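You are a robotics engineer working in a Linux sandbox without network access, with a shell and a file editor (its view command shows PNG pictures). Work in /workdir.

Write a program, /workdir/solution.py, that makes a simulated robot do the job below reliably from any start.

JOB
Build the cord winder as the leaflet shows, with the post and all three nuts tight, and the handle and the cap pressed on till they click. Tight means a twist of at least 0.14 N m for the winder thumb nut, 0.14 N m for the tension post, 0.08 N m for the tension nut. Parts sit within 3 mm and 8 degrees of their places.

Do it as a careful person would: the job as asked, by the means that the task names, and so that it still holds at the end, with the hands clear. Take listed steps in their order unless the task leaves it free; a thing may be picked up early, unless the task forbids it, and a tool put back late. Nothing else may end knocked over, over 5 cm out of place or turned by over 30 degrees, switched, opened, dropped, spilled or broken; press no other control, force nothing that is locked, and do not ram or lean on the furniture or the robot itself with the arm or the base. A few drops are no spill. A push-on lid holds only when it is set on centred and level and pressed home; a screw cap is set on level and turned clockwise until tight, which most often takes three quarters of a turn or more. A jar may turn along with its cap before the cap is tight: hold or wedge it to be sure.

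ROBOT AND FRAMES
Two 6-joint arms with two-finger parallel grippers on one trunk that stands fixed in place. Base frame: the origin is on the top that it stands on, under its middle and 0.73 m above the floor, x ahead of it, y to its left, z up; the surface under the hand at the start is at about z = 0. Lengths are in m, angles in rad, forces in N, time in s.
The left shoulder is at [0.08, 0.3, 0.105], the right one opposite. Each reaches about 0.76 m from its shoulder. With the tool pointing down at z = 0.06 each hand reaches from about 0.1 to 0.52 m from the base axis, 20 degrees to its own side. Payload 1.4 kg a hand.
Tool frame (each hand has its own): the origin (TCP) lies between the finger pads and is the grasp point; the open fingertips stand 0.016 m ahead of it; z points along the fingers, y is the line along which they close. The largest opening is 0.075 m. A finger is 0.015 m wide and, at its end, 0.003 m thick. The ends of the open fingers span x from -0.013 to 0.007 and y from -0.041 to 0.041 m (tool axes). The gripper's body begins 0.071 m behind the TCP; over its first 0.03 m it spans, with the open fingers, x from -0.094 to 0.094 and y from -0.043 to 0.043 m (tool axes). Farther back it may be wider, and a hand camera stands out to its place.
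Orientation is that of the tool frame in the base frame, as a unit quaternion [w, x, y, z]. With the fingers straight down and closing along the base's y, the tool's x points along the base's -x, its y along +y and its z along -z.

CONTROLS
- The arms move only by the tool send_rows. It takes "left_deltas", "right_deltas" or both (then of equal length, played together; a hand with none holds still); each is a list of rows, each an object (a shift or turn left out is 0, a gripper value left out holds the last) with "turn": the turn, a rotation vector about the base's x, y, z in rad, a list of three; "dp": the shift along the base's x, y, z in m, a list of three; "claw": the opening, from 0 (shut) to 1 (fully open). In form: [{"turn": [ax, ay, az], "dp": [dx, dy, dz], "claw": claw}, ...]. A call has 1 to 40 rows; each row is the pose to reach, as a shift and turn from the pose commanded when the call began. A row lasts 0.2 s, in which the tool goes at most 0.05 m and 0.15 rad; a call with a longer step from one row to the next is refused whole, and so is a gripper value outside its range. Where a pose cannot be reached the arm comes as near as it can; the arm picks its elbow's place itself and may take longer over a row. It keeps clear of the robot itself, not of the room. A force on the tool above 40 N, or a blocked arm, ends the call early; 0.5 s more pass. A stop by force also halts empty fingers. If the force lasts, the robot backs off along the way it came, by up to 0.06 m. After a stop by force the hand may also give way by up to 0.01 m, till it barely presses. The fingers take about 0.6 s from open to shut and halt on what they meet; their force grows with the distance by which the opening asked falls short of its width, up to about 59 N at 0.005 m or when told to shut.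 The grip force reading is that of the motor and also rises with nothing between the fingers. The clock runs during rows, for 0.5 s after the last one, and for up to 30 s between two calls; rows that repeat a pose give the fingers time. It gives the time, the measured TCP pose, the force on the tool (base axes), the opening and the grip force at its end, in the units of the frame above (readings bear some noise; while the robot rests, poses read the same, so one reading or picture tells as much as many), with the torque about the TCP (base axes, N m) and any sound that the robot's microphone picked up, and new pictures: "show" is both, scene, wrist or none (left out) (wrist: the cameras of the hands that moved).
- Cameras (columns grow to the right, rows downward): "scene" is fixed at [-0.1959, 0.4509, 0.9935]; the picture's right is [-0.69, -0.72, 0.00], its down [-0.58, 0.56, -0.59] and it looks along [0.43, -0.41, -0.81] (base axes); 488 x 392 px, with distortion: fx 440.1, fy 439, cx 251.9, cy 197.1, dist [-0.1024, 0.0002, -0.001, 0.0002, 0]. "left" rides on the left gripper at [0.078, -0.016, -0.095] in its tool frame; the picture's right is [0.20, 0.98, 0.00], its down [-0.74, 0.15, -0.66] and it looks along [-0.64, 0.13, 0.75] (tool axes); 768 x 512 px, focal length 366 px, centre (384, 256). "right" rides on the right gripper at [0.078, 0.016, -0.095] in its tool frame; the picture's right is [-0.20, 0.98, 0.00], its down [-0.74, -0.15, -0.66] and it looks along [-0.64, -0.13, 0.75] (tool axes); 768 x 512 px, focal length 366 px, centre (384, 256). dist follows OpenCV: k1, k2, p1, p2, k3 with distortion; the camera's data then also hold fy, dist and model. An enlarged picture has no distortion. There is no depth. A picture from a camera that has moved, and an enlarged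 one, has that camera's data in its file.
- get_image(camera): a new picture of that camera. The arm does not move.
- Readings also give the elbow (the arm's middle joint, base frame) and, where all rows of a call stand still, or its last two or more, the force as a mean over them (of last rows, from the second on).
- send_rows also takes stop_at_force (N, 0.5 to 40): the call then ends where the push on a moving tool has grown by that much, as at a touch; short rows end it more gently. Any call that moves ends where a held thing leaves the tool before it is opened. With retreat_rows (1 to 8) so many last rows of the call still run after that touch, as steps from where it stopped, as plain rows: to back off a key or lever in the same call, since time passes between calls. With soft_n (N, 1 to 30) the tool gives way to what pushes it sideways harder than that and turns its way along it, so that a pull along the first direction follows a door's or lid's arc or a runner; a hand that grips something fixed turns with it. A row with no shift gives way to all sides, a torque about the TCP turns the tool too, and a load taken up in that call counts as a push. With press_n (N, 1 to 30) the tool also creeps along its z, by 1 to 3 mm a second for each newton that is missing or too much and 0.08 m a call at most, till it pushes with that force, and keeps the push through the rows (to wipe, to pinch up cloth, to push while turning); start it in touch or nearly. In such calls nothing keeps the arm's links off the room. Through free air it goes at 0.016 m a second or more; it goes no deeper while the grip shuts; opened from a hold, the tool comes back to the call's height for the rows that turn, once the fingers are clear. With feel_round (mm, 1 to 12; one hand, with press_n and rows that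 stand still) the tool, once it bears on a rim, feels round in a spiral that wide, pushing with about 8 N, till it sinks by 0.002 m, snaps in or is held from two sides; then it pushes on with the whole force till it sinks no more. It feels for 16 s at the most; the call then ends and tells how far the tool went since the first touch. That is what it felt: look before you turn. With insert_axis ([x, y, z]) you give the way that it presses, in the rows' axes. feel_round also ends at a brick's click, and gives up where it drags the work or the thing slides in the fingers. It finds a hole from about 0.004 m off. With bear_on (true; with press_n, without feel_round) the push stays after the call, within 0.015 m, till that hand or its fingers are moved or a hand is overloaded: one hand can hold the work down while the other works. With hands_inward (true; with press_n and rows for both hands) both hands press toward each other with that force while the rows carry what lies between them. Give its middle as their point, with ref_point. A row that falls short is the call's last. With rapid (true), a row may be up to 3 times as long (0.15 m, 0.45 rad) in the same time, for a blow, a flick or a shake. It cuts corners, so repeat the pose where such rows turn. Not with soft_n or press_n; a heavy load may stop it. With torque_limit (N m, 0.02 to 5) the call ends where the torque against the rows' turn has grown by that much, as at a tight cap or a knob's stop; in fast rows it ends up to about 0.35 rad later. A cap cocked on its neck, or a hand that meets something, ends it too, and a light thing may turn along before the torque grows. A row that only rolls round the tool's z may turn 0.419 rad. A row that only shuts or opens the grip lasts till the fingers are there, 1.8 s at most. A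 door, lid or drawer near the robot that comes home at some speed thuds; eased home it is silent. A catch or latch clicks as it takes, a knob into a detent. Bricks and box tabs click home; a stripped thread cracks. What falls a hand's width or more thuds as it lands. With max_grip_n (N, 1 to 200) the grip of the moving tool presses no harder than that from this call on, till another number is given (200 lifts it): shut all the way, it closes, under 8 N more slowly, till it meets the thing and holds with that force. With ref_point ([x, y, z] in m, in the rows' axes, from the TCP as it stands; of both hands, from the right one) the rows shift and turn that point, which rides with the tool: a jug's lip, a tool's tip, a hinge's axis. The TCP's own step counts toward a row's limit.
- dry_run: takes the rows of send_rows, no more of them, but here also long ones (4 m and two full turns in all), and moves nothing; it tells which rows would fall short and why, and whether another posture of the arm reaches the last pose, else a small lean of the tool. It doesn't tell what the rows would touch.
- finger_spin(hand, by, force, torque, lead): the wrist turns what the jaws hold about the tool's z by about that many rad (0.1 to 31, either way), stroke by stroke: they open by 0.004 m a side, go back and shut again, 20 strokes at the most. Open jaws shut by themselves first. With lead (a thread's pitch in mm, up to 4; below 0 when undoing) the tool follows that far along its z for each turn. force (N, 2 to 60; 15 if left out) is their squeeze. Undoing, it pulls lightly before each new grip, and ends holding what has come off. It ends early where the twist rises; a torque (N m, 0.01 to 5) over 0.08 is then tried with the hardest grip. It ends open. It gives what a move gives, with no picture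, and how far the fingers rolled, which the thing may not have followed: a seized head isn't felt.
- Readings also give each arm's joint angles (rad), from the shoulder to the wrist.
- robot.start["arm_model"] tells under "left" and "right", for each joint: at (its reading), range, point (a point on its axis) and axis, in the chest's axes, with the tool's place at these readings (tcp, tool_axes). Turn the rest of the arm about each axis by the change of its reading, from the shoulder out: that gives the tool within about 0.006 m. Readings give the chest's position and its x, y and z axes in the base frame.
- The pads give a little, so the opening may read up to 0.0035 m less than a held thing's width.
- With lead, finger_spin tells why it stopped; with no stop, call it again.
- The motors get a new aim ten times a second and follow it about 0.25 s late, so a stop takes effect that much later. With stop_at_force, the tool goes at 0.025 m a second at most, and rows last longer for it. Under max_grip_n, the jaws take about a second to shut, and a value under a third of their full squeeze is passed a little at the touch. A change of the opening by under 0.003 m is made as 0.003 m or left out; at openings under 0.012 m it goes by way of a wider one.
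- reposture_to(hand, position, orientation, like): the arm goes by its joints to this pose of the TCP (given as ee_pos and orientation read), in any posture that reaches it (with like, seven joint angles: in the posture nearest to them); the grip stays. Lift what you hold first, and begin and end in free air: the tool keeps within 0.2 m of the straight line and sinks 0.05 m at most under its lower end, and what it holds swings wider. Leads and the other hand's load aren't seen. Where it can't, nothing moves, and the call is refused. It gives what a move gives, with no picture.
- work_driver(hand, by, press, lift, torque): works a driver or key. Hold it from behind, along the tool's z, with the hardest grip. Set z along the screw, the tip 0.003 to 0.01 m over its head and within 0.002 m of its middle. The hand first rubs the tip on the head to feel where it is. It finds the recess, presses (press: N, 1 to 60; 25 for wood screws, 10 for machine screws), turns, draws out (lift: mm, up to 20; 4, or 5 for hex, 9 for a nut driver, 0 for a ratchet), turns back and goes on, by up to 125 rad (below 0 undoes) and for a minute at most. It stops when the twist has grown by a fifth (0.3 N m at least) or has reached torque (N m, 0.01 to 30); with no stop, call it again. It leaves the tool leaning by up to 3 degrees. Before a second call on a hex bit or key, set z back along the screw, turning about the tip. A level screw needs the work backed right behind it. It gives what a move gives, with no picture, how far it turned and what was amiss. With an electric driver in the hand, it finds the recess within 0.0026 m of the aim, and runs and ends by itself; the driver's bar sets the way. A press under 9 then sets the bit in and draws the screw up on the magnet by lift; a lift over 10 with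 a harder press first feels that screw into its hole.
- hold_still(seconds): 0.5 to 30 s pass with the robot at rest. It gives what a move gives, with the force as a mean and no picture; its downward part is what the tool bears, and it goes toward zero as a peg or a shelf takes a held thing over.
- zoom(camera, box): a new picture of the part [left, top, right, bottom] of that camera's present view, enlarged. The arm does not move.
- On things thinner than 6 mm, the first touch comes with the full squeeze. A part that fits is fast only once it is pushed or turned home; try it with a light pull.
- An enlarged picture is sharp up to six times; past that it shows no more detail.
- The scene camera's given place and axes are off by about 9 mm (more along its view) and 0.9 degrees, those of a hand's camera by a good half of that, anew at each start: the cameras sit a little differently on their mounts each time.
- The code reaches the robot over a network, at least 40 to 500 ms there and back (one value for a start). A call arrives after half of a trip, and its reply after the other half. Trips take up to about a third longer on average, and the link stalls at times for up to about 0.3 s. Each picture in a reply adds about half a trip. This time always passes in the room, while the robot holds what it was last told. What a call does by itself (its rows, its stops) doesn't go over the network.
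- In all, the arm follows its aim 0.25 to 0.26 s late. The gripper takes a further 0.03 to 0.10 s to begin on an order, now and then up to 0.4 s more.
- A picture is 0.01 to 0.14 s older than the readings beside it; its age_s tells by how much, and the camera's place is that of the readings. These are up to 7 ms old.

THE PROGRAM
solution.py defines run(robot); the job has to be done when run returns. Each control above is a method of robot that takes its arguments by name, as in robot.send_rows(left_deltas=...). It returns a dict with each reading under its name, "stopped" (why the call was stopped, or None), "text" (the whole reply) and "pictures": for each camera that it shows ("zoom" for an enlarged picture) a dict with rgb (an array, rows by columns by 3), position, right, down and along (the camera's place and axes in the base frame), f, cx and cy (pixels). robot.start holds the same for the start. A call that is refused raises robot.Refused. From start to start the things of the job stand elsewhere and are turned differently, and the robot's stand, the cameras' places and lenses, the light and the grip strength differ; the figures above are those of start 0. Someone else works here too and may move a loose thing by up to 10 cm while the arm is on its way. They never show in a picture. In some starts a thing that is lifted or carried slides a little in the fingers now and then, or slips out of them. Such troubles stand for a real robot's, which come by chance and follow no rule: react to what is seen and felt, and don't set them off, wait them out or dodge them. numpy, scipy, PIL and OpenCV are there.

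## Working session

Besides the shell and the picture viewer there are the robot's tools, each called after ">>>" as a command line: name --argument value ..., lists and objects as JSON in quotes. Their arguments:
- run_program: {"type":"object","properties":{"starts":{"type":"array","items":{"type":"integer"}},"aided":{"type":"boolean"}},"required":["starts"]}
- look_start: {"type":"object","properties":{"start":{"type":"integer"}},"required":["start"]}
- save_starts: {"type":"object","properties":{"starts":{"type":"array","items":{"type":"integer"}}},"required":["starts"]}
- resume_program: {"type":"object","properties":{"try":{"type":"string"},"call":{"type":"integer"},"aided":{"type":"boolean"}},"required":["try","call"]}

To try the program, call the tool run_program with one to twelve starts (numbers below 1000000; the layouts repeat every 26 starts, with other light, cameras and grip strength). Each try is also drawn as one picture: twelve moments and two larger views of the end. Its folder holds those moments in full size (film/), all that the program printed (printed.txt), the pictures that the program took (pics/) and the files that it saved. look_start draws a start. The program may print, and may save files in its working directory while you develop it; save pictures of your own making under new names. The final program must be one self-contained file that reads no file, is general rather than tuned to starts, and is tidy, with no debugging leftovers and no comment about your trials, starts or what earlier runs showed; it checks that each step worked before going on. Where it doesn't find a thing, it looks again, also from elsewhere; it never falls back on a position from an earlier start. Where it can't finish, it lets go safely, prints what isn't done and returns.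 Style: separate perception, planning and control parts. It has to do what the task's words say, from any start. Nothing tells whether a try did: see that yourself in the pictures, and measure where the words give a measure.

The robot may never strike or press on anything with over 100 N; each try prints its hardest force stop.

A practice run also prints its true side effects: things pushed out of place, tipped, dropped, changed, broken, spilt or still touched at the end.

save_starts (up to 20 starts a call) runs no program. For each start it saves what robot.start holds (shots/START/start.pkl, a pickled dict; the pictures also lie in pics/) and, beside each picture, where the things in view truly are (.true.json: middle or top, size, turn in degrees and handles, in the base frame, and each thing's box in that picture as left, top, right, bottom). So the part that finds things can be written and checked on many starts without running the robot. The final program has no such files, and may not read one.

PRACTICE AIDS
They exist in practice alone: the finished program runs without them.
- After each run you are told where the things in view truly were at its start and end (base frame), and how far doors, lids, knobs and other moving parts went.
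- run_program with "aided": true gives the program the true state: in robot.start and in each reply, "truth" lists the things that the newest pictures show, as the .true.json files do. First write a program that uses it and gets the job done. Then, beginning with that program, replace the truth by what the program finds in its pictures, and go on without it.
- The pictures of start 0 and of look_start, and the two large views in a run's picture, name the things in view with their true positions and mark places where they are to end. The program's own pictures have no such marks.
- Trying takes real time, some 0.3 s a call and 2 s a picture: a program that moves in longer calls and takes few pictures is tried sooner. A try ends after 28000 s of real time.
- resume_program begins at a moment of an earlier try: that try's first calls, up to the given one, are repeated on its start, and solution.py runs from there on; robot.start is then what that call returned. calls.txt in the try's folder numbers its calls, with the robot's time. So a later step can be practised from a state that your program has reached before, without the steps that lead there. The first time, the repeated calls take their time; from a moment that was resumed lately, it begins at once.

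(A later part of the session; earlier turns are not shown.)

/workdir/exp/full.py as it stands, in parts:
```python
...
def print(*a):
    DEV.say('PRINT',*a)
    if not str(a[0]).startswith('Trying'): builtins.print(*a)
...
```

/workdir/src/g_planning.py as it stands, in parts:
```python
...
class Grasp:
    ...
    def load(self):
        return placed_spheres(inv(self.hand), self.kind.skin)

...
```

```bash
cd /workdir && cat src/g_planning.py
```

```text
# ======================================================================================
# Planning: free space, routes, grasps and places
# ======================================================================================

LEANS = np.array([0, 8, 16, 24, 30, 33, 36, 40, 45, 50, 56, -8, -16, -24, -32, -37, -41, -45, -50, -54, -58]) * DEG
CLEAR_SIGHT = unit([0, -0.38, 1])  # in a hand camera's axes: midway between the fingertips and the picture's edge


class Room:
    """The table and everything that is known to stand on it."""

    HORIZON = 30 * MM

    def __init__(self, things=()):
        self.things = list(things)

    def without(self, *things):
        return Room(thing for thing in self.things if thing not in things)

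    def of_shape(self, *meshes):
        return [thing for thing in self.things if thing.mesh in meshes]

    def put(self, mesh, *poses):
        """Let the things of one shape be those at the given poses."""
        self.things = [thing for thing in self.things if thing.mesh is not mesh] + [Thing(mesh, T) for T in poses]

    def gaps(self, centres, radii, horizon):
        """The gap between each sphere and the nearest thing, as far as a horizon."""
        gaps, radii = np.full(len(centres), horizon), np.broadcast_to(radii, len(centres))
        squares = np.einsum("ij,ij->i", centres, centres)
        for thing in self.things:
            middle, reach = thing.middle, thing.mesh.size + horizon
            near = np.flatnonzero(squares - 2 * np.einsum("ij,j->i", centres, middle) + middle @ middle < (radii + reach) ** 2)
            if len(near):
                distances = thing.mesh.distance(apply(inv(thing.pose), centres[near])) - radii[near]
                gaps[near] = np.minimum(gaps[near], distances)
        return gaps

    def gaps_of(self, spheres):
        """For each set of spheres (x, y, z, radius), the least gap to a thing."""
        return self.gaps(spheres[..., :3].reshape(-1, 3), spheres[..., 3].ravel(), self.HORIZON).reshape(spheres.shape[:-1]).min(-1)

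    def clearance(self, spheres):
        """The same, counting the table too."""
        return np.minimum(self.gaps_of(spheres), (spheres[..., 2] - spheres[..., 3]).min(-1))

    def fills(self, part):
        """Whether things take up much of the place of a part."""
        return np.mean(self.gaps(apply(part.pose, part.kind.skin[:, :3]), 0.0, MM) < -1.5 * MM) > 0.3


TRUNK = Room([Thing(TRUNK_FOOT, np.eye(4)), Thing(POLE, pose(18 * MM * EX, rot(-18 * DEG * EY)))])


def placed_spheres(poses, spheres):
    centres = apply_each(poses, spheres[:, :3])
    return np.concatenate([centres, np.broadcast_to(spheres[:, 3:], (*centres.shape[:-1], 1))], -1)


def backed_off(hand, lift, draw=0.0):
    """A hand's pose raised by lift and drawn back along its fingers."""
    return shifted(hand, lift * EZ - draw * hand[..., :3, 2])


class Body:
    """One arm in the room, with its fingers at some gap and perhaps a load, given as spheres in the hand's frame."""

    LEVERS = np.array([0.45, 0.45, 0.4, 0.25, 0.2, 0.14])
    FOLDS = np.array([[-0.2, 0.12, -0.12, 0.0], [-0.62, 0.42, -0.1, 0.0]])
    MARGIN, JOINT_MARGIN = 16 * MM, 0.04
    # The leeways that a route keeps, the most careful first, and how they have to grow with the distance from its ends.
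    LEEWAYS, GROWTH = np.array([[16, 90, 10], [16, 16, 10], [4, 4, 2]]) * MM, np.array([0.15, 0.6, 0.15])

    def __init__(self, arm, room, gap, load=None):
        self.arm, self.room = arm, room
        self.spheres = hand_spheres(gap) if load is None else np.vstack([hand_spheres(gap), load])

    def spheres_at(self, links, hand):
        spheres = [placed_spheres(links[..., i, :, :], group) for i, group in ARM_SPHERES.items()]
        return np.concatenate([*spheres, placed_spheres(hand, self.spheres)], -2)

    def gaps(self, q):
        """The gap to things and the height over the table. The robot also keeps the arm, as it reads it, off its trunk."""
        spheres, kinematics = self.spheres_at(self.arm.links(q), self.arm.hand(q)), self.arm.kinematics
        gaps = self.room.gaps_of(spheres)
        if np.any(np.abs(q[..., 0]) > 1.1):
            read = self.spheres_at(kinematics.links(q), kinematics.forward(q))
            gaps = np.minimum(gaps, np.where((off := TRUNK.gaps_of(read)) < Room.HORIZON, off - 7 * MM, off))
        return gaps, (spheres[..., 2] - spheres[..., 3]).min(-1)

    def clearance(self, q):
        return np.minimum(*self.gaps(q))

    def leeways(self, q):
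        """The gap to things, the height over the table and the distance from the arm's own limits."""
        return np.stack([*self.gaps(q), self.arm.kinematics.margin(q) / 4], -1)

    def reaches(self, q):
        return self.arm.kinematics.margin(q) > self.JOINT_MARGIN

    def approach_cost(self, hands, lift, draw=0.0, needed=0.0):
        """What it costs to come to each of the hand's poses, along the fingers by draw and then down by lift.

        It is infinite where it cannot be done."""
        way = [backed_off(hands, height) for height in (0, *np.arange(6 * MM, lift, 12 * MM), lift)]
        way += [backed_off(hands, lift, share * draw) for share in (0.5, 1) if draw]
        q = self.arm.solve(np.stack(way, 1))
        margins = self.arm.kinematics.margin(q).min(1)
        costs, able = np.full(len(hands), np.inf), margins > self.JOINT_MARGIN
        if able.any():
            able[able] = self.clearance(q[able, 0]) > needed
        if able.any():
            gaps = self.clearance(q[able, 1:]).min(1)
            tight = np.maximum(1 - gaps / (7 * MM), 0)
            costs[able] = np.where(gaps > needed, 0.1 / margins[able] + 4 * tight ** 2, np.inf)
        return costs

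    def distances(self, these, those):
        return np.linalg.norm((these[:, None] - those) * self.LEVERS, axis=-1)

    def between(self, a, b):
        return np.linspace(a, b, int(np.linalg.norm((b - a) * self.LEVERS) / (12 * MM)) + 3)[1:-1]

    def shaft(self, q):
        """A posture and those straight above it, as far as the hand can rise without coming nearer to anything."""
        shaft, least = [q], min(self.clearance(q) - 1.5 * MM, self.MARGIN)
        for top in self.arm.solve(np.array([shifted(self.arm.hand(q), lift * MM * EZ) for lift in (25, 50, 75, 110)])):
            if not self.reaches(top) or self.clearance(np.vstack([self.between(q, top), top])).min() < least:
                break
            shaft.append(top)
        return np.array(shaft)

    def stopovers(self, shaft, count):
        """Postures by which to leave a shaft: with the shoulder raised, with the arm folded, and some by chance."""
        top = shaft[-1]
        reach = max(np.linalg.norm((self.arm.hand(top)[:3, 3] - self.arm.kinematics.origin)[:2]), 0.2)
        raised = [top - np.eye(6)[1] * lift * MM / reach for lift in (45, 100, 170)]
        folded = [top + share * np.r_[0, fold - top[1:5], 0] for fold, share in zip(self.FOLDS[[0, 0, 1]], (0.45, 1, 1))]
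        chance = np.random.default_rng(0).normal(0, [0.25, 0.2, 0.2, 0.3, 0.3, 0.7], (count, 6))
        return np.vstack([raised, folded, folded[-1] * (np.arange(6) < 5), np.resize([top, *raised, *folded], chance.shape) + chance])

    def route(self, start, goal, thorough=True):
        """Joint angles to pass through, the goal included, or None."""
        shafts = [self.shaft(q) for q in (start, goal)]
        stages = [(self.LEEWAYS[0], 0)] + [(leeways, 14) for leeways in self.LEEWAYS if thorough]
        return next(filter(None, (self.connect(shafts, *stage) for stage in stages)), None)

    def connect(self, shafts, wanted, count):
        """The shortest route from the foot of one shaft to that of the other which keeps the wanted leeways, or None."""
        ends, goal = np.vstack(shafts), len(shafts[0])
        floors = self.leeways(ends) - 1.5 * MM

        def is_clear(q):
            needed = (floors + self.distances(q, ends)[..., None] * self.GROWTH).min(1)
            return (self.leeways(q) >= np.minimum(needed, wanted)).all(1)

        @functools.cache
        def is_open(a, b):
            q = self.between(nodes[a], nodes[b])
            in_shaft = a == 0 and b < goal or b == goal and goal < a < len(ends)
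            return in_shaft or all(is_clear(batch).all() for batch in (q[::4], q))

        nodes = np.vstack([self.stopovers(shaft, count) for shaft in shafts])
        nodes = np.vstack([ends, nodes[is_clear(nodes)]])
        lengths = self.distances(nodes, nodes) + 30 * MM
        while (onward := dijkstra(lengths, indices=goal, return_predecessors=True)[1])[0] >= 0:
            path = [0]
            while path[-1] != goal:
                path.append(onward[path[-1]])
            closed = next((leg for leg in zip(path, path[1:]) if not is_open(*leg)), None)
            if closed is None:
                return list(nodes[path[1:]])
            lengths[closed] = lengths[closed[::-1]] = np.inf
        return None


class Grasp:
    """A pose of the hand in a part's frame, and the width of the part between the fingers."""

    PAD, THIN = np.array([0, 0, 10 * MM]), 6 * MM
    ROOM_TO_TAKE, ROOM_TO_LEAVE, OVER_GROUND = (13 * MM, 7 * MM), 6 * MM, 1.5 * MM

    def __init__(self, kind, hand, width, cost=0.0):
        self.kind, self.hand, self.width, self.cost = kind, hand, width, cost

    @property
    def lean(self):
        """The angle between the fingers and the part's downward axis."""
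        return np.pi - tilt_of(self.hand)

    @property
    def span(self):
        """The gap that open fingers need; more than the width where they stand askew to the part."""
        return self.width + 22 * MM * (abs(self.hand[2, 1]) > 0.2)

    @property
    def load(self):
        return placed_spheres(inv(self.hand), self.kind.skin)

    @property
    def key(self):
        """The same for grasps that differ only by a turn that the part allows."""
        rows = self.hand[:3] if self.kind.sides else self.hand[2]
        return (self.width, *np.round(rows * [15, 15, 15, 300]).ravel())

    @classmethod
    def centred(cls, hand):
        """The hand's pose once the fingers have brought the part's axis midway between them."""
        pad = apply(hand, cls.PAD)
        hand = turned(hand, swing_between(hand[:3, 1], hand[:3, 1] * [1, 1, 0]), pad)
        return shifted(hand, -(pad @ hand[:3, 1]) * hand[:3, 1])

    def closed(self, hand=None):
        """The grasp once the fingers have closed from this or another pose."""
        return Grasp(self.kind, self.centred(self.hand if hand is None else hand), self.width, self.cost)

    def at_gap(self, gap):
        """The grasp as the fingers' gap tells it; a cord guide that was taken across its corners may have turned flat."""
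        if self.kind is not GUIDE or gap > self.width - 5.5 * MM:
            return self
        return Grasp(GUIDE, upright(0, 0, 0, -wrap(azimuth(self.hand[:3, 1]), np.pi)) @ self.hand, 2 * GUIDE.waists[0, 0])


def closing_directions(part, waist, awkward):
    R = part.pose[:3, :3]
    if part.kind.sides:
        directions = [R @ heading(angle * DEG) for angle in part.kind.sides[waist]]
        return [d for d in directions if abs(d[2]) < 0.5]
    level = np.cross(R[:, 2], EZ)
    if np.linalg.norm(level) > 0.55:
        rolls = [0, 18, -18, 30, -30, 42, -42][:7 if part.kind.waists[waist, 0] < Grasp.THIN / 2 else 3]
        variants = lattice([0, 30, -30], rolls) * DEG if awkward else [(0, 0)]
        return [rot(skew * EZ) @ rot(roll * R[:, 2]) @ unit(sign * level) for sign in (1, -1) for skew, roll in variants]
    directions = [unit(np.cross(R[:, 2], heading(angle))) for angle in full_circle(24)]
    return [d for d in directions if abs(d[2]) < 0.3]


def grasps_of(part, ground=0.0, awkward=False):
    """The ways in which the fingers fit round a part over a ground; awkward ones turn it or hold it off centre."""
    kind, T, grasps = part.kind, part.pose, []
    back, rise = inv(T), T[2, 2]
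    asides = np.array([0, 3, -4, 5.5] if awkward and abs(rise) > 0.8 else [0]) * MM
    for waist, (radius, low, high) in enumerate(kind.waists):
        if 2 * radius < Grasp.THIN and not awkward:
            continue
        heights = [low + 6 * MM] if rise > 0.8 else [high - 6 * MM] if rise < -0.8 else np.linspace(low + 5 * MM, high - 3 * MM, 3)
        if kind.reversible and abs(rise) < 0.8:
            heights = [*heights[::2], *(kind.height - heights[::2])]
        for closing in closing_directions(part, waist, awkward):
            down = -T[:3, 2] * np.sign(rise) if abs(rise) > 0.8 else unit(closing * closing[2] - EZ)
            for lean in LEANS:
                along = rot(closing * lean) @ down
                R = np.c_[np.cross(closing, along), closing, along]
                for height, aside in itertools.product(heights, asides):
                    hand = back @ pose(apply(T, height * EZ) - R @ (Grasp.PAD + aside * EX), R)
                    if rise > 0.6:
                        hand = shifted(hand, max(low - apply(hand, FINGER_TIP)[:, 2].min(), 0) * EZ)
                    lowest = apply(T @ hand, FINGER_TIP)[:, 2].min() - abs(closing[2]) * (radius + 8 * MM)
                    hand = shifted(hand, max(ground + Grasp.OVER_GROUND - lowest, 0) * back[:3, 2])
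                    cost = 2.0 * waist + (lean / (50 * DEG)) ** 2 + 6 * abs(closing[2]) + 4 * abs(hand[2, 1])
                    grasps.append(Grasp(kind, hand, 2 * radius, cost + (aside / (3 * MM)) ** 2))
    return grasps


def room_below(part, grasp, gap, ground):
    """How far open fingers could sink from a grasp before they meet the ground or a ledge of the part."""
    tips = apply(part.pose @ grasp.hand, np.vstack([FINGER_TIP + sign * (gap / 2 + 1.5 * MM) * EY for sign in (1, -1)]))
    depths = [depth for depth in np.arange(0, 6, 0.5) * MM if part.mesh.distance(apply(inv(part.pose), tips - depth * EZ)).min() < 0]
    return min([tips[:, 2].min() - ground, *depths])


class Taking:
    """A grasp that an arm can come down on, with the gap to which it opens and the force with which it presses down."""

    LIFT, DRAW = 15 * MM, 23 * MM

    def __init__(self, arm, grasp, gap, cost, press=0.0):
        self.arm, self.grasp, self.gap, self.cost, self.press = arm, grasp, gap, cost, press


def takings_of(arm, room, part, grasps, leeway=0.0):
    """The grasps that the arm can make even if it is off to any side by a leeway, the cheapest first."""
    found, others = [], room.without(part)
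    offsets = np.array([pose(leeway * heading(angle)) for angle in full_circle(6)])
    for span in {grasp.span for grasp in grasps}:
        waiting = [grasp for grasp in grasps if grasp.span == span]
        for extra, spare in enumerate(Grasp.ROOM_TO_TAKE):
            if not waiting:
                break
            gap = min(span + spare, FULL_OPENING)
            hands = part.pose @ np.array([grasp.hand for grasp in waiting])
            costs = Body(arm, others, gap).approach_cost(hands, Taking.LIFT, Taking.DRAW)
            for i in np.flatnonzero(costs < np.inf):
                if (part.mesh.distance(apply(waiting[i].hand, hand_spheres(gap)[:, :3])).min() < 1.5 * MM
                        or others.clearance(placed_spheres(hands[i], hand_spheres(waiting[i].width))) < -MM
                        or leeway and others.gaps_of(placed_spheres(offsets @ hands[i], hand_spheres(gap))).min() < 0):
                    costs[i] = np.inf
            found += [Taking(arm, g, gap, g.cost + cost + 1.5 * extra) for g, cost in zip(waiting, costs) if cost < np.inf]
            waiting = [g for g, cost in zip(waiting, costs) if cost > 2]
    return sorted(found, key=lambda taking: taking.cost)


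def shove_along(arm, room, part, ground, way, on_top):
    """The place behind or on top of a part, as a Taking, from which the shut fingers can slide it along a way; or None."""
    leans, rolls = lattice([0, 14, 26, 34, 38, 42, 46, 50, 53, 56, 59], np.arange(-105, 106, 15)).T * DEG
    hands = upright(0, 0, 0, azimuth(part.middle - arm.kinematics.origin)) @ hinged(twist(EY), -leans) @ hinged(twist(EZ), rolls)
    hands = hands @ pose(rotation=Kinematics.TOOL[:3, :3])
    spheres, forward = hand_spheres(0.0), unit(way)
    tips = placed_spheres(hands, spheres[spheres[:, 2] > 14 * MM])
    hands[:, :3, 3] = [*part.middle[:2], ground + Grasp.OVER_GROUND] - np.c_[tips[..., :2].mean(1), (tips[..., 2] - tips[..., 3]).min(1)]
    gap, step = (MM, MM * EZ) if on_top else (4 * MM, -2 * MM * forward)
    stuck = np.arange(len(hands))
    while len(stuck := stuck[Room([part]).gaps_of(placed_spheres(hands[stuck], spheres)) < gap]):
        hands[stuck, :3, 3] += step
    body = Body(arm, room.without(part), 0.0)
    costs = (body if on_top else Body(arm, room, 0.0)).approach_cost(hands, Taking.LIFT, Taking.DRAW)
    costs += 3 * leans + 1 - np.abs(hands[:, :3, 1] @ forward)
    for i in np.argsort(costs)[:np.isfinite(costs).sum()]:
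        q = arm.solve(np.array([shifted(hands[i], share * way) for share in np.linspace(0, 1.1, 12)]))
        if body.reaches(q).all() and body.clearance(q).min() > -0.5 * MM:
            return Taking(arm, Grasp(part.kind, inv(part.pose) @ hands[i], 0.0), 0.0, costs[i], 4.0 * on_top)
    return None


class Goal:
    """Poses in which a part may be left, each with a cost, and the lift from which it has to come down on them."""

    def __init__(self, poses, costs, lift):
        self.poses, self.costs, self.lift = poses, np.broadcast_to(costs, len(poses)), lift

    def best(self, arm, room, grasp, needed=0.0):
        """The cost and the pose of the best way to leave a part so held, with a gap that is needed to other things."""
        hands = self.poses @ grasp.hand
        leans = np.pi - tilt_of(hands)
        costs = np.where(leans < 65 * DEG, self.costs + 2 * (leans / (50 * DEG)) ** 2, np.inf)
        body, least, best = Body(arm, room, grasp.width + Grasp.ROOM_TO_LEAVE), np.inf, None
        for batch in np.array_split(np.argsort(costs), len(costs) // 60 + 1):
            batch = batch[costs[batch] < least]
            if len(batch):
                totals = costs[batch] + body.approach_cost(hands[batch], self.lift, needed=needed)
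                if totals.min() < least:
                    least, best = totals.min(), self.poses[batch[totals.argmin()]]
        return least, best


def strains_at(arms, spots):
    """How hard it is for each of the arms to work at each of the spots."""
    return np.array([((np.linalg.norm((spots - arm.kinematics.origin)[:, :2], axis=1) - 0.31) / 0.14) ** 4 for arm in arms])


def ways_to_ease(room, arms, part):
    """The level shifts by which a part is free to slide to a roomier or nearer place, the best first."""
    ways = np.array([[0, 0, 0], *(length * MM * heading(angle) for angle in full_circle(24) for length in (25, 45, 65, 85))])
    poses = np.array([[shifted(part.pose, share * way) for share in np.linspace(0, 1, 12)] for way in ways])
    gaps = room.gaps_of(placed_spheres(poses, part.kind.skin))
    rolling = (1 - np.abs(unit(ways) @ part.pose[:3, 2])) * (abs(part.pose[2, 2]) < 0.5)
    around = room.gaps(part.middle + ways, 0.0, 70 * MM)
    costs = strains_at(arms, part.middle + ways).min(0) + 10 * (1 - around / (70 * MM)) ** 2
    good = (gaps.min(1) > min(gaps[0, 0], 2 * MM) - 1.5 * MM) & (costs < costs[0] - 0.5)
    return ways[good][np.argsort((costs + 2 * rolling)[good])]


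def free_spots(room, ground, arms, part, count=8):
    """Roomy places within the outline of ground points that one of the arms reaches with ease, and their costs."""
    faces = ConvexHull(ground[:, :2]).equations
    spots = lattice(np.arange(0.1, 0.62, 0.02), np.arange(-0.56, 0.57, 0.02), [8 * MM])
    spots = spots[(spots[:, :2] @ faces[:, :2].T + faces[:, 2]).max(1) < 0]
    gaps = room.gaps(spots, part.kind.radius, 70 * MM)
    costs = np.where(gaps > 14 * MM, (1 - gaps / (70 * MM)) ** 2 * 6, np.inf) + np.linalg.norm(spots - part.middle, axis=1)
    strains = strains_at(arms, spots)
    costs, chosen = costs + np.min(strains, 0), []
    ranks = costs + 2.0 * (np.max(strains, 0) > 1.5)
    while len(chosen) < count and ranks.min() < 14:
        chosen.append((spots[ranks.argmin()] * [1, 1, 0], costs[ranks.argmin()]))
        distances = np.linalg.norm(spots - spots[ranks.argmin()], axis=1)
        ranks = np.where(distances < 0.05, np.inf, ranks + 1.5 * (distances < 0.15))
    return chosen


class Layover:
    """Places on the table where a part can be left, no further from upright than it is, each with a cost."""

    TURNS, LIFT = hinged(twist(EZ), full_circle(12)), 35 * MM

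    def __init__(self, part, spots, shaky=False):
        self.kind = kind = part.kind
        most = max(tilt_of(part.pose), min(tilt_of(rest) for rest in kind.rests if not self.is_shaky(rest))) + 25 * DEG
        self.rests = [self.settled(kind, rest) for rest in kind.rests if tilt_of(rest) < most and (shaky or not self.is_shaky(rest))]
        self.places = np.array([shifted(self.TURNS, spot) for spot, _ in spots]).reshape(-1, 4, 4)
        self.costs = [np.repeat([cost + 12 * self.is_shaky(rest) for _, cost in spots], len(self.TURNS)) for rest in self.rests]

    def is_shaky(self, rest):
        return not self.kind.stands and abs(rest[2, 2]) > 0.9

    @staticmethod
    def settled(kind, T):
        """The pose on the table with its middle over the origin and, if the part is round, its axis leaning toward x."""
        if not kind.sides:
            T = turned(T, -azimuth(T[:3, 2]) * EZ)
        return kind.grounded(shifted(T, -apply(T, kind.mesh.centre)), 0.0)

    def look_ahead(self, rooms, goal_for):
        """Add to each place what it costs to take the part on from there; rooms holds the room of each arm."""
        for rest, costs in zip(self.rests, self.costs):
            grasps = {grasp.key: grasp for grasp in grasps_of(Thing(self.kind.mesh, rest, self.kind))}.values()
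            grasps = [g for g in grasps if Room().clearance(placed_spheres(rest @ g.hand, hand_spheres(g.width))) > MM]
            onward = np.full(len(costs), np.inf)
            for arm, room in rooms.items():
                ways = [(g.cost + goal_for(g).best(arm, room, g)[0], g) for g in grasps]
                for cost, g in sorted((way for way in ways if way[0] < np.inf), key=lambda way: way[0])[:10]:
                    body = Body(arm, room, min(g.width + Grasp.ROOM_TO_TAKE[0], FULL_OPENING))
                    onward = np.minimum(onward, cost + body.approach_cost(self.places @ rest @ g.hand, Taking.LIFT, Taking.DRAW, MM))
            onward = onward.reshape(-1, len(self.TURNS))
            if abs(rest[2, 2]) > 0.98 and not self.kind.sides:
                onward[:] = onward.min(1, keepdims=True)
            costs += (onward + sum(np.isinf(np.roll(onward, step, 1)) for step in (1, -1))).ravel()
        return self

    def goal_for(self, grasp):
        """The poses for a part so held: in a rest, or so near it that it drops into it."""
        kind, closing, poses, totals = self.kind, grasp.hand[:3, 1], [np.eye(4)[None]], [[np.inf]]
        for rest, costs in zip(self.rests, self.costs):
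            tilts = [tilt_of(rest), np.pi - tilt_of(rest)][:1 + kind.reversible]
            downs = [-rest[2, :3]] if kind.sides else [rot(unit(closing * [1, 1, 0]) * sign * tilt) @ -EZ for tilt in tilts
                                                       for sign in ((1, -1) if np.sin(tilt) > 0.1 else (1,))]
            for down in downs:
                lean = angle_between(down, grasp.hand[:3, 2])
                slacks = (0, 4, -4, 8, -8) if lean > 35 * DEG and not self.is_shaky(rest) else (0,)
                for slack in slacks if abs(down @ closing) < 0.2 and lean < 60 * DEG else ():
                    T = pose(rotation=rot(swing_between(rot(closing * slack * DEG) @ down, -EZ)))
                    if angle_between(T[:3, :3] @ grasp.hand[:3, 2], -EZ) < min(lean + 1e-3, 54 * DEG):
                        poses.append(self.places @ self.settled(kind, T))
                        totals.append(costs + (slack / 5) ** 2)
        return Goal(np.concatenate(poses), np.concatenate(totals), self.LIFT)


def plan_transfer(rooms, takings, goal_for):
    """The cheapest of the takings, counting the way to leave the part; goal_for gives the Goal for a grasp."""
    best, least, known = None, np.inf, {}
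    for taking in takings:
        if taking.cost >= least:
            break
        held = taking.grasp.closed()
        key = taking.arm.side, held.key
        if key not in known:
            known[key] = goal_for(held).best(taking.arm, rooms[taking.arm], held)[0]
        if taking.cost + known[key] < least:
            best, least = taking, taking.cost + known[key]
    return least, best


def plan_fetching(rooms, part, takings, goal_for, spots):
    """The first move on the way to a goal: a taking, and the layover on the table that it leads to, if one is needed."""
    plans, layover = [], None
    for moves in range(1, 5):
        cost, taking = plan_transfer(rooms, takings, goal_for)
        plans.append((cost + 2 * moves, taking, layover))
        if min(plan[0] for plan in plans) < 7 + 6 * moves or not takings or not spots or moves == 4:
            break
        layover = Layover(part, spots, shaky=True).look_ahead(rooms, goal_for)
        goal_for = layover.goal_for
    DEV.cost = min(plan[0] for plan in plans)  #DEV
    return min(plans, key=lambda plan: plan[0])[1:]


def random_postures(arm, count=28000):
    """Joint angles with the hand well over the table and its camera looking down."""
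    low, high = [-2.0, -0.7, -0.85, -1.7, -0.9, -1.95], [2.0, 1.15, 0.8, -0.08, 0.9, 1.95]
    q = np.random.default_rng(1).uniform(low, high, (count, 6))
    hands = np.concatenate([arm.hand(batch) for batch in np.array_split(q, 20)])
    return q[(hands[:, 2, 3] > 0.09) & (hands[:, 2, 3] < 0.42) & ((hands @ arm.mount)[:, 2, 2] < -0.45)]


def sharpness(view, q, points):
    """For each posture and point, the pixels to a millimetre of table; zero where the hand's camera would not see it."""
    cameras = view.arm.camera(q)
    seen = apply_each(inv(cameras), points)
    pixels = view.picture.project(seen)
    u, v = np.clip(pixels, 0, view.picture.bounds[1]).astype(int).transpose(2, 0, 1)
    clear = view.picture.contains(pixels, 20) & (seen[..., 2] > 0.05) & ~view.hand_mask(view.picture, 16)[v, u]
    distances = np.linalg.norm(seen, axis=-1)
    steepness = (cameras[:, None, 2, 3] - points[:, 2]) / distances
    return clear * (steepness > 0.45) * view.picture.f * MM / distances * np.sqrt(np.abs(steepness))


def viewing_postures(body, start, point, radius, avoid=(), axis=None):
    """Joint angles that give a near, slanting and unhindered view of a point, the best first.

    avoid: directions not to look from. axis: a level direction along which to look, if it can be done."""
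    arm = body.arm
    lean, side, roll, distances = lattice([-0.5, -0.25, 0, 0.25, 0.5, 0.8], [-0.6, -0.3, 0, 0.3, 0.6], np.linspace(-1.9, 1.9, 9),
                                          [0.19, 0.23, 0.28, 0.35]).T
    hands = upright(*point, azimuth(point - arm.kinematics.origin)) @ hinged(twist(EY), -lean) @ hinged(twist(EX), side)
    hands = hands @ hinged(twist(EZ), roll) @ pose(rotation=Kinematics.TOOL[:3, :3])
    targets = apply(arm.mount, CLEAR_SIGHT * distances[:, None])
    hands[:, :3, 3] -= np.einsum("nij,nj->ni", hands[:, :3, :3], targets)
    q = arm.solve(hands)
    able = body.reaches(q) & (hands[:, 2, 3] > 0.08)
    q, distances, directions = q[able], distances[able], unit((hands[able] @ arm.mount)[:, :3, 3] - point)
    costs = (np.arccos(directions[:, 2]) / (38 * DEG) - 1) ** 2 * 3 + 8 * np.abs(distances - 4.2 * radius)
    costs += np.linalg.norm((q - start) * Body.LEVERS, axis=1)
    for direction in avoid:
        costs += 4 * np.maximum(directions @ direction - 0.5, 0)
    if axis is not None:
        costs += 8 * np.maximum(0.55 - np.abs(directions @ axis), 0)
    lines = point + directions[:, None] * np.linspace(radius + 12 * MM, 0.17, 12)[:, None]
    gaps = body.room.gaps(lines.reshape(-1, 3), 0.0, Room.HORIZON).reshape(-1, 12).min(1)
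    return q[np.argsort(costs + 3 * np.maximum(1 - gaps / min(radius, 15 * MM), 0))]


def screwing_arcs(body, hand, axis, needed):
    """The unbroken ranges of turns about a vertical axis through which the hand can go, each as lowest and highest."""
    turns = np.arange(-6.3, 6.3, 0.05)
    q = body.arm.solve(hinged(twist(EZ, axis), turns) @ hand)
    free = body.arm.kinematics.margin(q) > 0.05
    free[free] = body.clearance(q[free]) > needed
    return [(turns[span][0], turns[span][-1]) for span, in ndimage.find_objects(ndimage.label(free)[0])]


def arc_nearest(arcs, least=40 * DEG):
    """Of the arcs that are not shorter than least, the one nearest to no turn at all, or None."""
    return min((arc for arc in arcs if arc[1] - arc[0] > least), key=lambda arc: max(arc[0], -arc[1]), default=None)


def first_reachable(body, start, postures):
    """The route to the first of the postures that is clear of everything and can be got to, or None."""
    clear = []
    for batch in np.array_split(postures, len(postures) // 60 + 1):
        if len(batch) and len(clear) < 8:
            clear += list(batch[(body.clearance(batch) > Body.MARGIN + 4 * MM) & body.reaches(batch)])
    tries = [(q, False) for q in clear[:8]] + [(q, True) for q in clear[:1]]
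    return next(filter(None, (body.route(start, *goal) for goal in tries)), None)
```

```bash
cd /workdir && cat src/k_job.py && grep -n "def holders_near" -A22 src/f_finding.py
```

```text
# ======================================================================================
# The job
# ======================================================================================

class Step:
    """One part of the leaflet and its place on the plate, or on the crank wheel where x is None (lengths in mm).

    gates: the heights over its place at which it has to find a way in.
    tooth: the turn in degrees by which to feel for teeth at the last gate. keyed: it has to line up with the pinion's flats.
    twist: the torque in N m that makes it tight. snaps: it is pressed on till it clicks.
    end: the height over its place to which the hand leads it before it is fastened or let go."""

    def __init__(self, name, kind, x, z, gates, tooth=0, keyed=False, twist=0.0, snaps=False, flipped=False, end=-3):
        self.name, self.kind, self.on_crank, self.keyed, self.twist, self.snaps = name, kind, x is None, keyed, twist, snaps
        self.place = pose(np.array([PIN_X if x is None else x, 0, z]) * MM) @ (kind.flip if flipped else np.eye(4))
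        self.gates, self.tooth, self.fastens, self.end = np.array(gates) * MM, tooth * DEG, bool(twist or snaps), end * MM


STEPS = [Step("reel pinion", PINION, REEL_X, 16, [80.4, 71.5]),
         Step("idler gear", IDLER, IDLER_X, 16, [26.4, 19.5, 9.4], tooth=4),
         Step("crank wheel", CRANK, CRANK_X, 16, [48, 39.5, 9.4], tooth=3),
         Step("crank handle", HANDLE, None, 38, [24], snaps=True, end=5),
         Step("idler cap", CAP, IDLER_X, 36.8, [6.2], snaps=True),
         Step("thumb nut on the crank wheel", THUMB_NUT, CRANK_X, 55, [9.8], twist=0.14, end=2),
         Step("drive flange", DRIVE_FLANGE, REEL_X, 29.5, [66.9, 56.5], keyed=True, end=7),
         Step("reel core", CORE, REEL_X, 35.3, [61.1, 5.6]),
         Step("top flange", TOP_FLANGE, REEL_X, 73, [23.4, 13, 5.7]),
         Step("thumb nut on the reel", THUMB_NUT, REEL_X, 87, [10.2], twist=0.14, end=2),
         Step("tension post", POST, POST_X, 5.9, [8.4], twist=0.14, end=1),
         Step("lower tension disc", DISC, POST_X, 46.7, [25.6], end=1.5),
         Step("upper tension disc", DISC, POST_X, 51.4, [24.6], flipped=True, end=1.5),
         Step("tension spring", SPRING, POST_X, 52.4, [23.6], end=1),
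         Step("cord guide", GUIDE, SLOT_X, 2, [12]),
         Step("tension nut", TENSION_NUT, POST_X, 66, [11.1], twist=0.08, end=3)]


class Handling:
    """Finds loose parts and gets them into a hand in the right way."""

    def __init__(self, rig, survey):
        self.rig, self.room, self.survey = rig, rig.room, survey
        self.misses, self.efforts, self.failures = [], collections.Counter(), collections.Counter()

    def rooms(self, part):
        return {arm.model: self.rig.room_of(arm).without(part) for arm in self.rig.arms.values()}

    def leeway(self, part):
        """The room that the fingers need beside a part; it grows while attempts to take the part fail."""
        return 1.5 * MM * min(self.failures[part], 3)

    def takings(self, part, awkward=False):
        grasps = grasps_of(part, ground_of(part, self.room.things), awkward)
        found = [taking for arm, room in self.rooms(part).items() for taking in takings_of(arm, room, part, grasps, self.leeway(part))]
        for missed in (hand for hand in self.misses if np.linalg.norm(hand[:3, 3] - part.middle) < part.mesh.size + 15 * MM):
            for taking in found:
                taking.cost += 4 * np.exp(5 * (np.trace(missed[:3, :3].T @ (part.pose @ taking.grasp.hand)[:3, :3]) - 3))
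        return sorted(found, key=lambda taking: taking.cost)

    def take(self, part, taking):
        """Take a part; a way of taking it that fails is avoided afterwards."""
        self.misses.append(part.pose @ taking.grasp.hand)
        self.failures[part] += 1
        hold = Hold.take(self.rig, part, taking)
        self.misses.pop()
        self.failures[part] = self.efforts[part] = 0
        return hold

    def spots(self, part):
        ground = np.argwhere(grown(self.survey.tabletop, -12)) * SEARCH_GRID.pitch + SEARCH_GRID.corner
        return free_spots(self.room.without(part), ground, list(self.rooms(part)), part)

    def find(self, kind, upright=1.0):
        """A loose part of a kind, freshly looked at; one with its z as upright as given is preferred."""
        for _ in range(5):
            if kind in self.survey.missing() and (kind is DISC or not self.survey.loose(kind)):
                self.survey.search([kind], self.survey.last_known.get(kind))
            parts = self.survey.loose(kind)
            if not parts:
                break
            part = min(parts, key=lambda part: -part.pose[2, 2] * upright)
            self.efforts[part] += 1
            if self.efforts[part] == 5:
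                self.survey.question(part)
            elif self.survey.inspect(part):
                return part
        raise Trouble(f"the {kind.name} cannot be found")

    def plan(self, part, goal_for):
        """The first taking on a part's way to a goal, or None, and the layover to which it leads, if any."""
        for awkward in (False, True):
            taking, layover = plan_fetching(self.rooms(part), part, self.takings(part, awkward), goal_for, self.spots(part))
            if taking:
                return taking, layover
        return None, None

    def fetch(self, step, goal_for):
        """Take the step's part so that it can be brought to its goal, first turning it or making room if need be."""
        for _ in range(8):
            part = self.find(step.kind, step.place[2, 2])
            if self.failures[part] > 3 and self.failures.pop(part) and self.shove(part, False):
                continue
            taking, layover = self.plan(part, goal_for)
            DEV.say(' plan %.1f' % DEV.cost, taking and (taking.arm.side, round(taking.grasp.lean / DEG)), 'layover' if layover else '')  #DEV
            if taking is None:
                self.make_room(part, goal_for)
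                continue
            hold = self.take(part, taking)
            if layover is None:
                return hold
            hold.set_down(layover.goal_for(hold.grasp))
        raise Trouble(f"the {step.kind.name} cannot be brought the right way up")

    def make_room(self, part, goal_for):
        """Make a part easier to take, by moving a neighbour aside or by sliding the part itself."""
        neighbours = sorted((other for other in self.survey.loose() if other is not part and other.kind is not DISC),
                            key=lambda other: np.linalg.norm(other.middle - part.middle) - other.mesh.size)[:4]
        if self.clear_for(lambda: self.plan(part, goal_for)[0], neighbours):
            return
        for suffices in (True, False):
            if self.shove(part, suffices) or self.clear_for(functools.partial(self.plan_shove, part, suffices), neighbours):
                return
        if not self.failures.pop(part, 0):
            raise Trouble(f"the {part.kind.name} cannot be taken as it lies")

    def clear_for(self, planner, neighbours):
        """Move one of some parts aside if the planner then finds a plan. Tells whether one was moved."""
        things = self.room.things
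        for group in [[other] for other in neighbours] + [neighbours]:
            self.room.things = [thing for thing in things if thing not in group]
            helps = planner()
            self.room.things = things
            if helps and (any(self.set_aside(other) for other in group) or any(self.shove(other, False) for other in group)):
                return True
        return False

    def set_aside(self, part):
        """Move a part to a roomy place. Tells whether that could be done, or the part has gone by itself."""
        if not self.survey.inspect(part):
            return True
        layover = Layover(part, self.spots(part))
        for awkward in (False, True):
            taking = plan_transfer(self.rooms(part), self.takings(part, awkward), layover.goal_for)[1]
            if taking:
                DEV.say(' aside', part.kind.name, taking.arm.side, round(taking.grasp.lean / DEG))  #DEV
                hold = self.take(part, taking)
                hold.set_down(layover.goal_for(hold.grasp))
                return True
        return False

    def plan_shove(self, part, suffices):
        """The taking behind a part and a way to slide it to a handier place, or None; suffices: it can be taken there."""
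        rooms, ground = self.rooms(part), ground_of(part, self.room.things)
        if holders_near(self.room.things, part.kind, part.middle, 7 * MM):
            return None
        grasps, broad = grasps_of(part, ground), part.kind.radius > 25 * MM and abs(part.pose[2, 2]) > 0.8
        for way, on_top in itertools.product(ways_to_ease(self.room.without(part), list(rooms), part), (False, True)[:1 + broad]):
            moved = Thing(part.mesh, shifted(part.pose, way), part.kind)
            if suffices and sum(len(takings_of(arm, room, moved, grasps, self.leeway(part))) for arm, room in rooms.items()) < 3:
                continue
            shoves = [shove_along(arm, Room([*room.things, part]), part, ground, way, on_top) for arm, room in rooms.items()]
            if any(shoves) and self.survey.tabletop[SEARCH_GRID.index(moved.middle)]:
                return min(filter(None, shoves), key=lambda taking: taking.cost), way
        return None

    def shove(self, part, suffices):
        """Slide a part to a handier place. Tells whether there was a way to."""
        plan = self.plan_shove(part, suffices)
        if plan:
            DEV.say(' shove', part.kind.name, plan[0].arm.side, plan[1] * 1e3, 180 - tilt_of(part.pose @ plan[0].grasp.hand) / DEG)  #DEV
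            Hold.shove(self.rig, part, *plan)
        return plan is not None

    def put_away(self, hold):
        """Leave a part that is in a hand at a roomy place or where it was taken; if that keeps failing, under the hand."""
        self.failures[hold.part] += 1
        if self.failures[hold.part] > 3:
            hold.lower()
            return
        lying = Thing(hold.part.mesh, hold.kind.flip, hold.kind)
        goal = Layover(lying, self.spots(hold.part)).goal_for(hold.grasp)
        hold.set_down(Goal(np.concatenate([goal.poses, hold.origin[None]]), np.r_[goal.costs, 20], goal.lift))


class Job:
    """Builds the winder step by step."""

    def __init__(self, robot):
        self.rig = Rig(robot)
        self.room, self.survey, self.handling = self.rig.room, None, None
        self.placed, self.fastened, self.done = {}, set(), []
        self.key_offsets = itertools.cycle(np.array([0, 30, 10, 40, -10, 20]) * DEG)

    def take_stock(self):
        """Find everything."""
        if self.survey is None:
            self.survey = Survey(self.rig, *self.rig.get_bearings())
            self.handling = Handling(self.rig, self.survey)
            for board in self.room.of_shape(BOARD):
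                self.rig.calibrate(self.rig.nearest(board.middle), BOARD, 4)
        self.survey.search(KIT)
        self.room.put(LOW_THINGS)
        DEV.surveyed(self)  #DEV
        return True

    def persist(self, action, tries):
        """Repeat an action till it tells that it is done, recovering from troubles. Tells whether it came to that."""
        for _ in range(tries):
            try:
                self.recover()
                if action():
                    return True
            except (Trouble, *DEGENERATE) as trouble:
                isinstance(trouble, Trouble) or DEV.say('PRINT CRASH ' + traceback.format_exc())  #DEV
                print("Trying again, as", trouble)
                self.rig.troubled = True
        return False

    def recover(self):
        """After a trouble, get the working hand empty and clear, and each arm's command known."""
        hold, arm = self.rig.hold, self.rig.working
        if hold and hold.part in self.survey.mounted:
            hold.let_go(30 * MM)
        elif hold and hold.is_held():
            hold.arm.withdraw(20 * MM)
            self.handling.put_away(hold)
        elif hold:
            hold.part.pose, self.rig.hold = hold.pose, None
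            self.survey.forget(hold.part)
        if self.rig.troubled and arm:
            arm.relax()
            arm.set_gap(min(arm.gap + 8 * MM * (arm.gap < self.rig.NARROW or arm.squeezing), FULL_OPENING))
            with contextlib.suppress(Trouble):
                arm.withdraw(30 * MM)
        self.rig.troubled = False
        for arm in self.rig.arms.values():
            if arm.adrift:
                self.rig.use(arm)
                self.rig.park(arm)

    def clear_plate(self):
        """Move one loose part off the plate. Tells whether none is left that could be moved."""
        self.survey.track_down()
        plate = Room(self.room.of_shape(PLATE))
        for part in self.survey.loose():
            over = apply(part.pose, part.kind.skin[:, :3]) * [1, 1, 0] + 5 * MM * EZ
            if plate.gaps(over, 0.0, 10 * MM).min() < -4 * MM and self.handling.set_aside(part):
                return False
        return True

    def build(self):
        for step in STEPS:
            DEV.step(self, step)  #DEV
            self.persist(self.clear_plate, 8)
            if not self.persist(functools.partial(self.advance, step), 18):
                return
            self.done.append(step)

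    def rest(self):
        if self.rig.working:
            self.rig.park(self.rig.working)
        return True

    def finish(self):
        """Let go, park the arms and tell what is not done."""
        self.persist(self.rest, 7)
        left = [step.name for step in STEPS if step not in self.done]
        print("Not done: " + ", ".join(left) if left else "The cord winder is built.")

    def built_in(self, kind):
        return next(part for part in self.placed.values() if part.kind is kind)

    def seat_of(self, step):
        return (self.built_in(CRANK).pose if step.on_crank else self.rig.calibration.plate) @ step.place

    def goal_of(self, step, grasp):
        """The ways to put a step's part, so held, in its place; one to be pressed or screwed is best held from above."""
        kind = step.kind
        turns = np.pi + np.arange(-75, 76, 7.5) * DEG if kind is CRANK else np.array([0, np.pi]) if kind is GUIDE else full_circle(24)
        costs = 3 * np.abs(turns - np.pi) * (kind is CRANK) + 2.0 * (step.fastens and grasp.lean > 10 * DEG)
        seat = self.seat_of(step) @ (kind.flip if kind.reversible and grasp.lean > 90 * DEG else np.eye(4))
        return Goal(spun(seat, turns), costs if grasp.width > Grasp.THIN else np.inf, step.gates[0] + 10 * MM)

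    def mount(self, step, part):
        """Take a part to be on the step's spindle. Gives the part."""
        self.placed[step] = part
        self.survey.mounted.add(part)
        self.fastened.discard(step)
        return part

    def advance(self, step):
        """Bring a step's part one stage on: onto its spindle, down to its seat, or fast. Tells whether it is built in."""
        if step not in self.placed and self.survey.lost_near(step.kind, self.seat_of(step)[:3, 3]):
            self.room.things.append(self.mount(step, Thing(step.kind.mesh, self.seat_of(step), step.kind)))
        height = self.check(step) if step in self.placed else None
        if height is not None and height < 2.5 * MM and (step in self.fastened or not step.fastens):
            return True
        hold, seat = self.put_on(step) if height is None else self.retake(step, height)
        for gate in step.gates[1:]:
            if height is None or gate < height + 3 * MM:
                seat = hold.lead_through(seat, gate, step.tooth * (gate == step.gates[-1]))
            if seat is None:
                raise Trouble(f"the {step.name} does not go down")
        if step.keyed:
            flats = azimuth(self.built_in(PINION).pose[:3, 0]) + next(self.key_offsets)
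            hold.line_up(shifted(seat, step.end * EZ), flats, step.kind.period)
            DEV.keyed(hold, flats)  #DEV
        elif height is not None or step.gates[-1] - 7 * MM > step.end:
            hold.glide(shifted(seat, step.end * EZ), 5 * MM)
        left = hold.pose
        if step.fastens and hold.grasp.lean < 12 * DEG:
            if hold.press_home() if step.snaps else Screwing(hold, seat, step.twist).run():
                self.fastened.add(step)
            left = seat
        hold.let_go(max(30 * MM, step.gates[0] - 12 * MM), left)
        return False

    def sight_seat(self, step, arm, view, load=()):
        """The motion that takes a step's seat from where it is thought to be to where a view shows it."""
        shift, before = self.rig.misplacement(view, load), self.seat_of(step)
        if step.on_crank or step.keyed and load:
            wheel = self.built_in(CRANK if step.on_crank else PINION)
            picture = arm.enlarged(view, wheel.middle, wheel.mesh.size + 10 * MM)
            fit = fit_seated(view, picture, wheel.kind, shift @ wheel.pose, [*self.room.without(wheel).things, *load])
            DEV.say('  wheel', fit.support, fit.visible, difference(view.camera @ fit.pose, shift @ wheel.pose) * DEV.U6)  #DEV
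            if fit.support > 0.35:
                seen = view.camera @ fit.pose
                wheel.pose = upright(*wheel.pose[:3, 3], azimuth((inv(shift) @ seen)[:3, 0]))
                if step.on_crank:
                    return shifted(shift, (apply(seen, step.place[:3, 3]) - apply(shift, before[:3, 3])) * [1, 1, 0])
        return shift

    def put_on(self, step):
        """Fetch the step's part and lead it past its first gate. Gives the hold and the seat as the hand finds it."""
        hold = self.handling.fetch(step, functools.partial(self.goal_of, step))
        self.rig.listen()
        for _ in range(4):
            goal = self.goal_of(step, hold.grasp)
            turn = inv(self.seat_of(step)) @ hold.carry_over(goal)
            view, planned = hold.look(), self.seat_of(step) @ turn
            seat = self.sight_seat(step, hold.arm, view, [Thing(hold.part.mesh, hold.pose, hold.kind)]) @ planned
            DEV.hover(hold, seat, planned)  #DEV
            if np.linalg.norm(difference(hold.pose, seat)[3:] * [1, 1, 0.4 * bool(step.kind.sides)]) > 8 * DEG:
                continue
            if step.kind is POST:
                hold.gauge(view, shifted(seat, (PLATE_TOP * MM - step.place[2, 3]) * EZ + 9 * MM * self.rig.calibration.plate[:3, 0]))
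            found = hold.lead_through(seat, step.gates[0])
            if found is not None and not (step.kind.tips and hold.has_tipped()):
                self.mount(step, hold.part)
                return hold, found
            hold.arm.withdraw(goal.lift - hold.height_over(seat))
        raise Trouble(f"the {step.name} does not go on")

    def retake(self, step, height):
        """Grip a part that is on its spindle at a height over its seat; a part to be fastened is gripped from above."""
        part = self.placed[step]
        ground = part.kind.bottom(part.pose) - 5 * MM * (part.kind is DISC)
        grasps = [grasp for grasp in grasps_of(part, ground) if grasp.lean < 10 * DEG or not step.fastens]
        takings = [taking for arm, room in self.handling.rooms(part).items() for taking in takings_of(arm, room, part, grasps)]
        if not takings:
            raise Trouble(f"the {step.name} cannot be gripped where it is")
        taking = min(takings, key=lambda taking: taking.cost + 3 * taking.grasp.lean + strains_at([taking.arm], part.middle[None]).item())
        arm = self.rig.arms[taking.arm.side]
        part.pose = self.sight_seat(step, arm, Hold.hover(self.rig, arm, part, taking)) @ part.pose
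        Hold.come_down(arm, part, taking.grasp)
        return Hold.close(self.rig, arm, part, taking.grasp), shifted(part.pose, -height * EZ)

    def check(self, step):
        """How high over its seat a placed part is seen to be; None if it is not there after all."""
        part, avoid, best = self.placed[step], [], None
        rises = np.unique(np.round(np.r_[0, 4 * MM, 8 * MM, step.gates[1:], step.gates[0] - 4 * MM], 3))
        for attempt in range(3):
            arm = self.rig.working
            near = arm and not attempt and np.linalg.norm(arm.hand[:3, 3] - part.middle) < 0.13
            arm, view = (arm, self.rig.look(arm)) if near else self.rig.look_at(part.middle, part.mesh.size, avoid)
            avoid.append(unit(view.camera[:3, 3] - part.middle))
            seat = self.seat_of(step)
            seat = turned(seat, (azimuth(part.pose[:3, 0]) - azimuth(seat[:3, 0])) * EZ)
            shown = self.sight_seat(step, arm, view) @ seat
            picture = arm.enlarged(view, part.middle, part.mesh.size + 12 * MM + 0.5 * rises[-1])
            others = self.room.without(part).things
            fit = fit_seated(view, picture, step.kind, shown, others, rises)
            seen = Thing(part.mesh, view.camera @ fit.pose, part.kind)
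            miss = difference(seen.pose, shown)
            DEV.checked(view, step, fit, miss, shown)  #DEV
            if fit.visible > 0.25 and np.linalg.norm(miss[:2]) < 3.5 * MM and Scan(view).has_colour(seen, others):
                best = max(best or (0,), (fit.support, miss[2], miss[5]))
                if fit.support > 0.4 and miss[2] < 2.5 * MM or fit.support > 0.5 and step.fastens and step not in self.fastened:
                    break
        if best is None or best[0] < 0.3:
            self.survey.forget(self.placed.pop(step))
            return None
        _, height, turn = best
        seat = self.seat_of(step)
        seat = turned(seat, (azimuth(part.pose[:3, 0]) - azimuth(seat[:3, 0]) + turn * (not step.keyed)) * EZ)
        part.pose = shifted(seat, height * (height > 2.5 * MM) * EZ)
        return height


def run(robot):
    job = Job(robot)
    DEV.job = job  #DEV
    if job.persist(job.take_stock, 5):
        job.build()
    job.finish()
201:def holders_near(things, kind, point, radius):
202-    """The poses in which the board's holders near a point keep a part of a kind."""
203-    poses = [thing.pose @ T for thing in things if thing.mesh is BOARD for held, T in HOLDERS if held is kind]
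204-    return [T for T in poses if np.linalg.norm((T[:3, 3] - point)[:2]) < radius]
205-
206-
207-def along_sight(view, T, point, rise):
208-    """T moved along the line of sight through a point till it lies higher by rise."""
209-    sight = point - view.camera[:3, 3]
210-    return shifted(T, sight * rise / min(sight[2], -0.02))
211-
212-
213-def resting_guesses(view, kind, point, things):
214-    """For each way to rest, the poses that a part could have with its middle on the line of sight through a point."""
215-    for rest in kind.rests:
216-        T = shifted(rest, point - apply(rest, kind.mesh.centre))
217-        raised = along_sight(view, T, point, BOARD_TOP * MM - kind.bottom(T))
218-        T = along_sight(view, T, point, level_under(things, apply(raised, kind.mesh.centre)) - kind.bottom(T))
219-        yield hinged(twist(EZ, apply(T, kind.mesh.centre)), turns_to_try(kind, T)) @ T
220-    for T in holders_near(things, kind, point, 20 * MM):
221-        yield [T]
222-
223-
```

```bash
cd /workdir && ls shots | tr '\n' ' ' && python - <<'E'
import pickle,glob,numpy as np
for k in sorted(int(p.split('/')[1]) for p in glob.glob('shots/*/start.pkl')):
    s=pickle.load(open(f'shots/{k}/start.pkl','rb'))
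    print(k, np.round(s['left_joint angles'],2), np.round(s['right_joint angles'],2))
E
ls tools exp /tmp/*.py | tr '\n' ' '
```

```text
0 1 10 11 12 2 3 4 5 6 7 8 9 0 [0.01 0.44 0.   1.34 1.38 1.56 0.01] [0.01 0.46 0.   1.29 1.43 1.56 0.  ]
1 [-0.27  0.06  0.    1.8   1.31  1.56 -0.26] [0.01 0.46 0.   1.29 1.43 1.56 0.01]
2 [0.01 0.08 0.   1.71 1.38 1.56 0.01] [0.01 0.46 0.   1.29 1.43 1.56 0.01]
3 [0.19 0.07 0.   1.75 1.34 1.56 0.19] [-1.08  0.38  0.    1.41  1.34  1.58 -1.08]
4 [0.01 0.45 0.   1.28 1.43 1.57 0.01] [0.01 0.46 0.   1.26 1.45 1.56 0.01]
5 [0.01 0.44 0.   1.32 1.4  1.56 0.01] [-1.09  0.38  0.    1.39  1.36  1.58 -1.08]
6 [-0.27  0.06  0.    1.81  1.29  1.57 -0.26] [0.01 0.46 0.   1.29 1.43 1.56 0.01]
7 [0.19 0.07 0.   1.75 1.34 1.56 0.19] [0.01 0.46 0.   1.29 1.42 1.56 0.  ]
8 [0.01 0.44 0.   1.34 1.38 1.57 0.01] [0.01 0.46 0.   1.29 1.43 1.56 0.01]
9 [0.01 0.44 0.   1.34 1.38 1.56 0.01] [0.01 0.46 0.   1.29 1.43 1.56 0.01]
10 [0.01 0.08 0.   1.78 1.29 1.56 0.01] [0.01 0.44 0.   1.29 1.42 1.56 0.01]
11 [0.01 0.08 0.   1.68 1.4  1.56 0.01] [0.01 0.46 0.   1.29 1.43 1.56 0.02]
12 [0.01 0.44 0.   1.34 1.39 1.56 0.01] [-1.08  0.38  0.    1.4   1.35  1.58 -1.08]
/tmp/a.py /tmp/d1.py /tmp/d2.py /tmp/d3.py /tmp/d4.py /tmp/d5.py /tmp/d6.py /tmp/d7.py /tmp/e.py /tmp/e1.py /tmp/e2.py /tmp/e3.py /tmp/e4.py /tmp/e5.py /tmp/e6.py /tmp/e7.py /tmp/final.py /tmp/final0.py /tmp/fix1.py /tmp/fix2.py /tmp/fix3.py /tmp/fix4.py /tmp/fix5.py /tmp/fix6.py /tmp/fix7.py /tmp/fix8.py /tmp/fix9.py /tmp/h1.py /tmp/p1.py /tmp/p2.py /tmp/s1.py /tmp/s2.py /tmp/s3.py /tmp/s4.py /tmp/s5.py /tmp/s6.py /tmp/t.py  exp: common.py drag.py dry.py dry2.py dry3.py e2.py e3.py e4.py e5.py e6.py e7.py e8.py full.py probe.py raw.py survey_only.py  tools: L.sh __pycache__ an2.py an5.py bench.py board0.py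 build.py calib0.py calls.py chk4.py crops.py data.py dev.py drift.py ed.py fake.py fingers0.py fingers1.py fingers2.py fric.py fstat.py gates.py ghosts.py hdr.py helix0.py helix1.py keys.py kin0.py mont.py moved.py oor.py ov.py parts0.py parts1.py pfit.py pics.py plate0.py plate1.py plot.py resid.py rp.py s0.py s1.py s2.py s3.py s4.py s5.py s6.py screw.py seen.py self0.py self1.py self2.py self3.py self4.py shapes.py sheets.py stiff.py surv.py sync.py t1.py t10.py t11.py t12.py t13.py t14.py t15.py t16.py t17.py t18.py t19.py t2.py t20.py t21.py t3.py t4.py t5.py t6.py t7.py t8.py t9.py top.py track.py useexp.sh views0.py viz.py wrapper.py 
```

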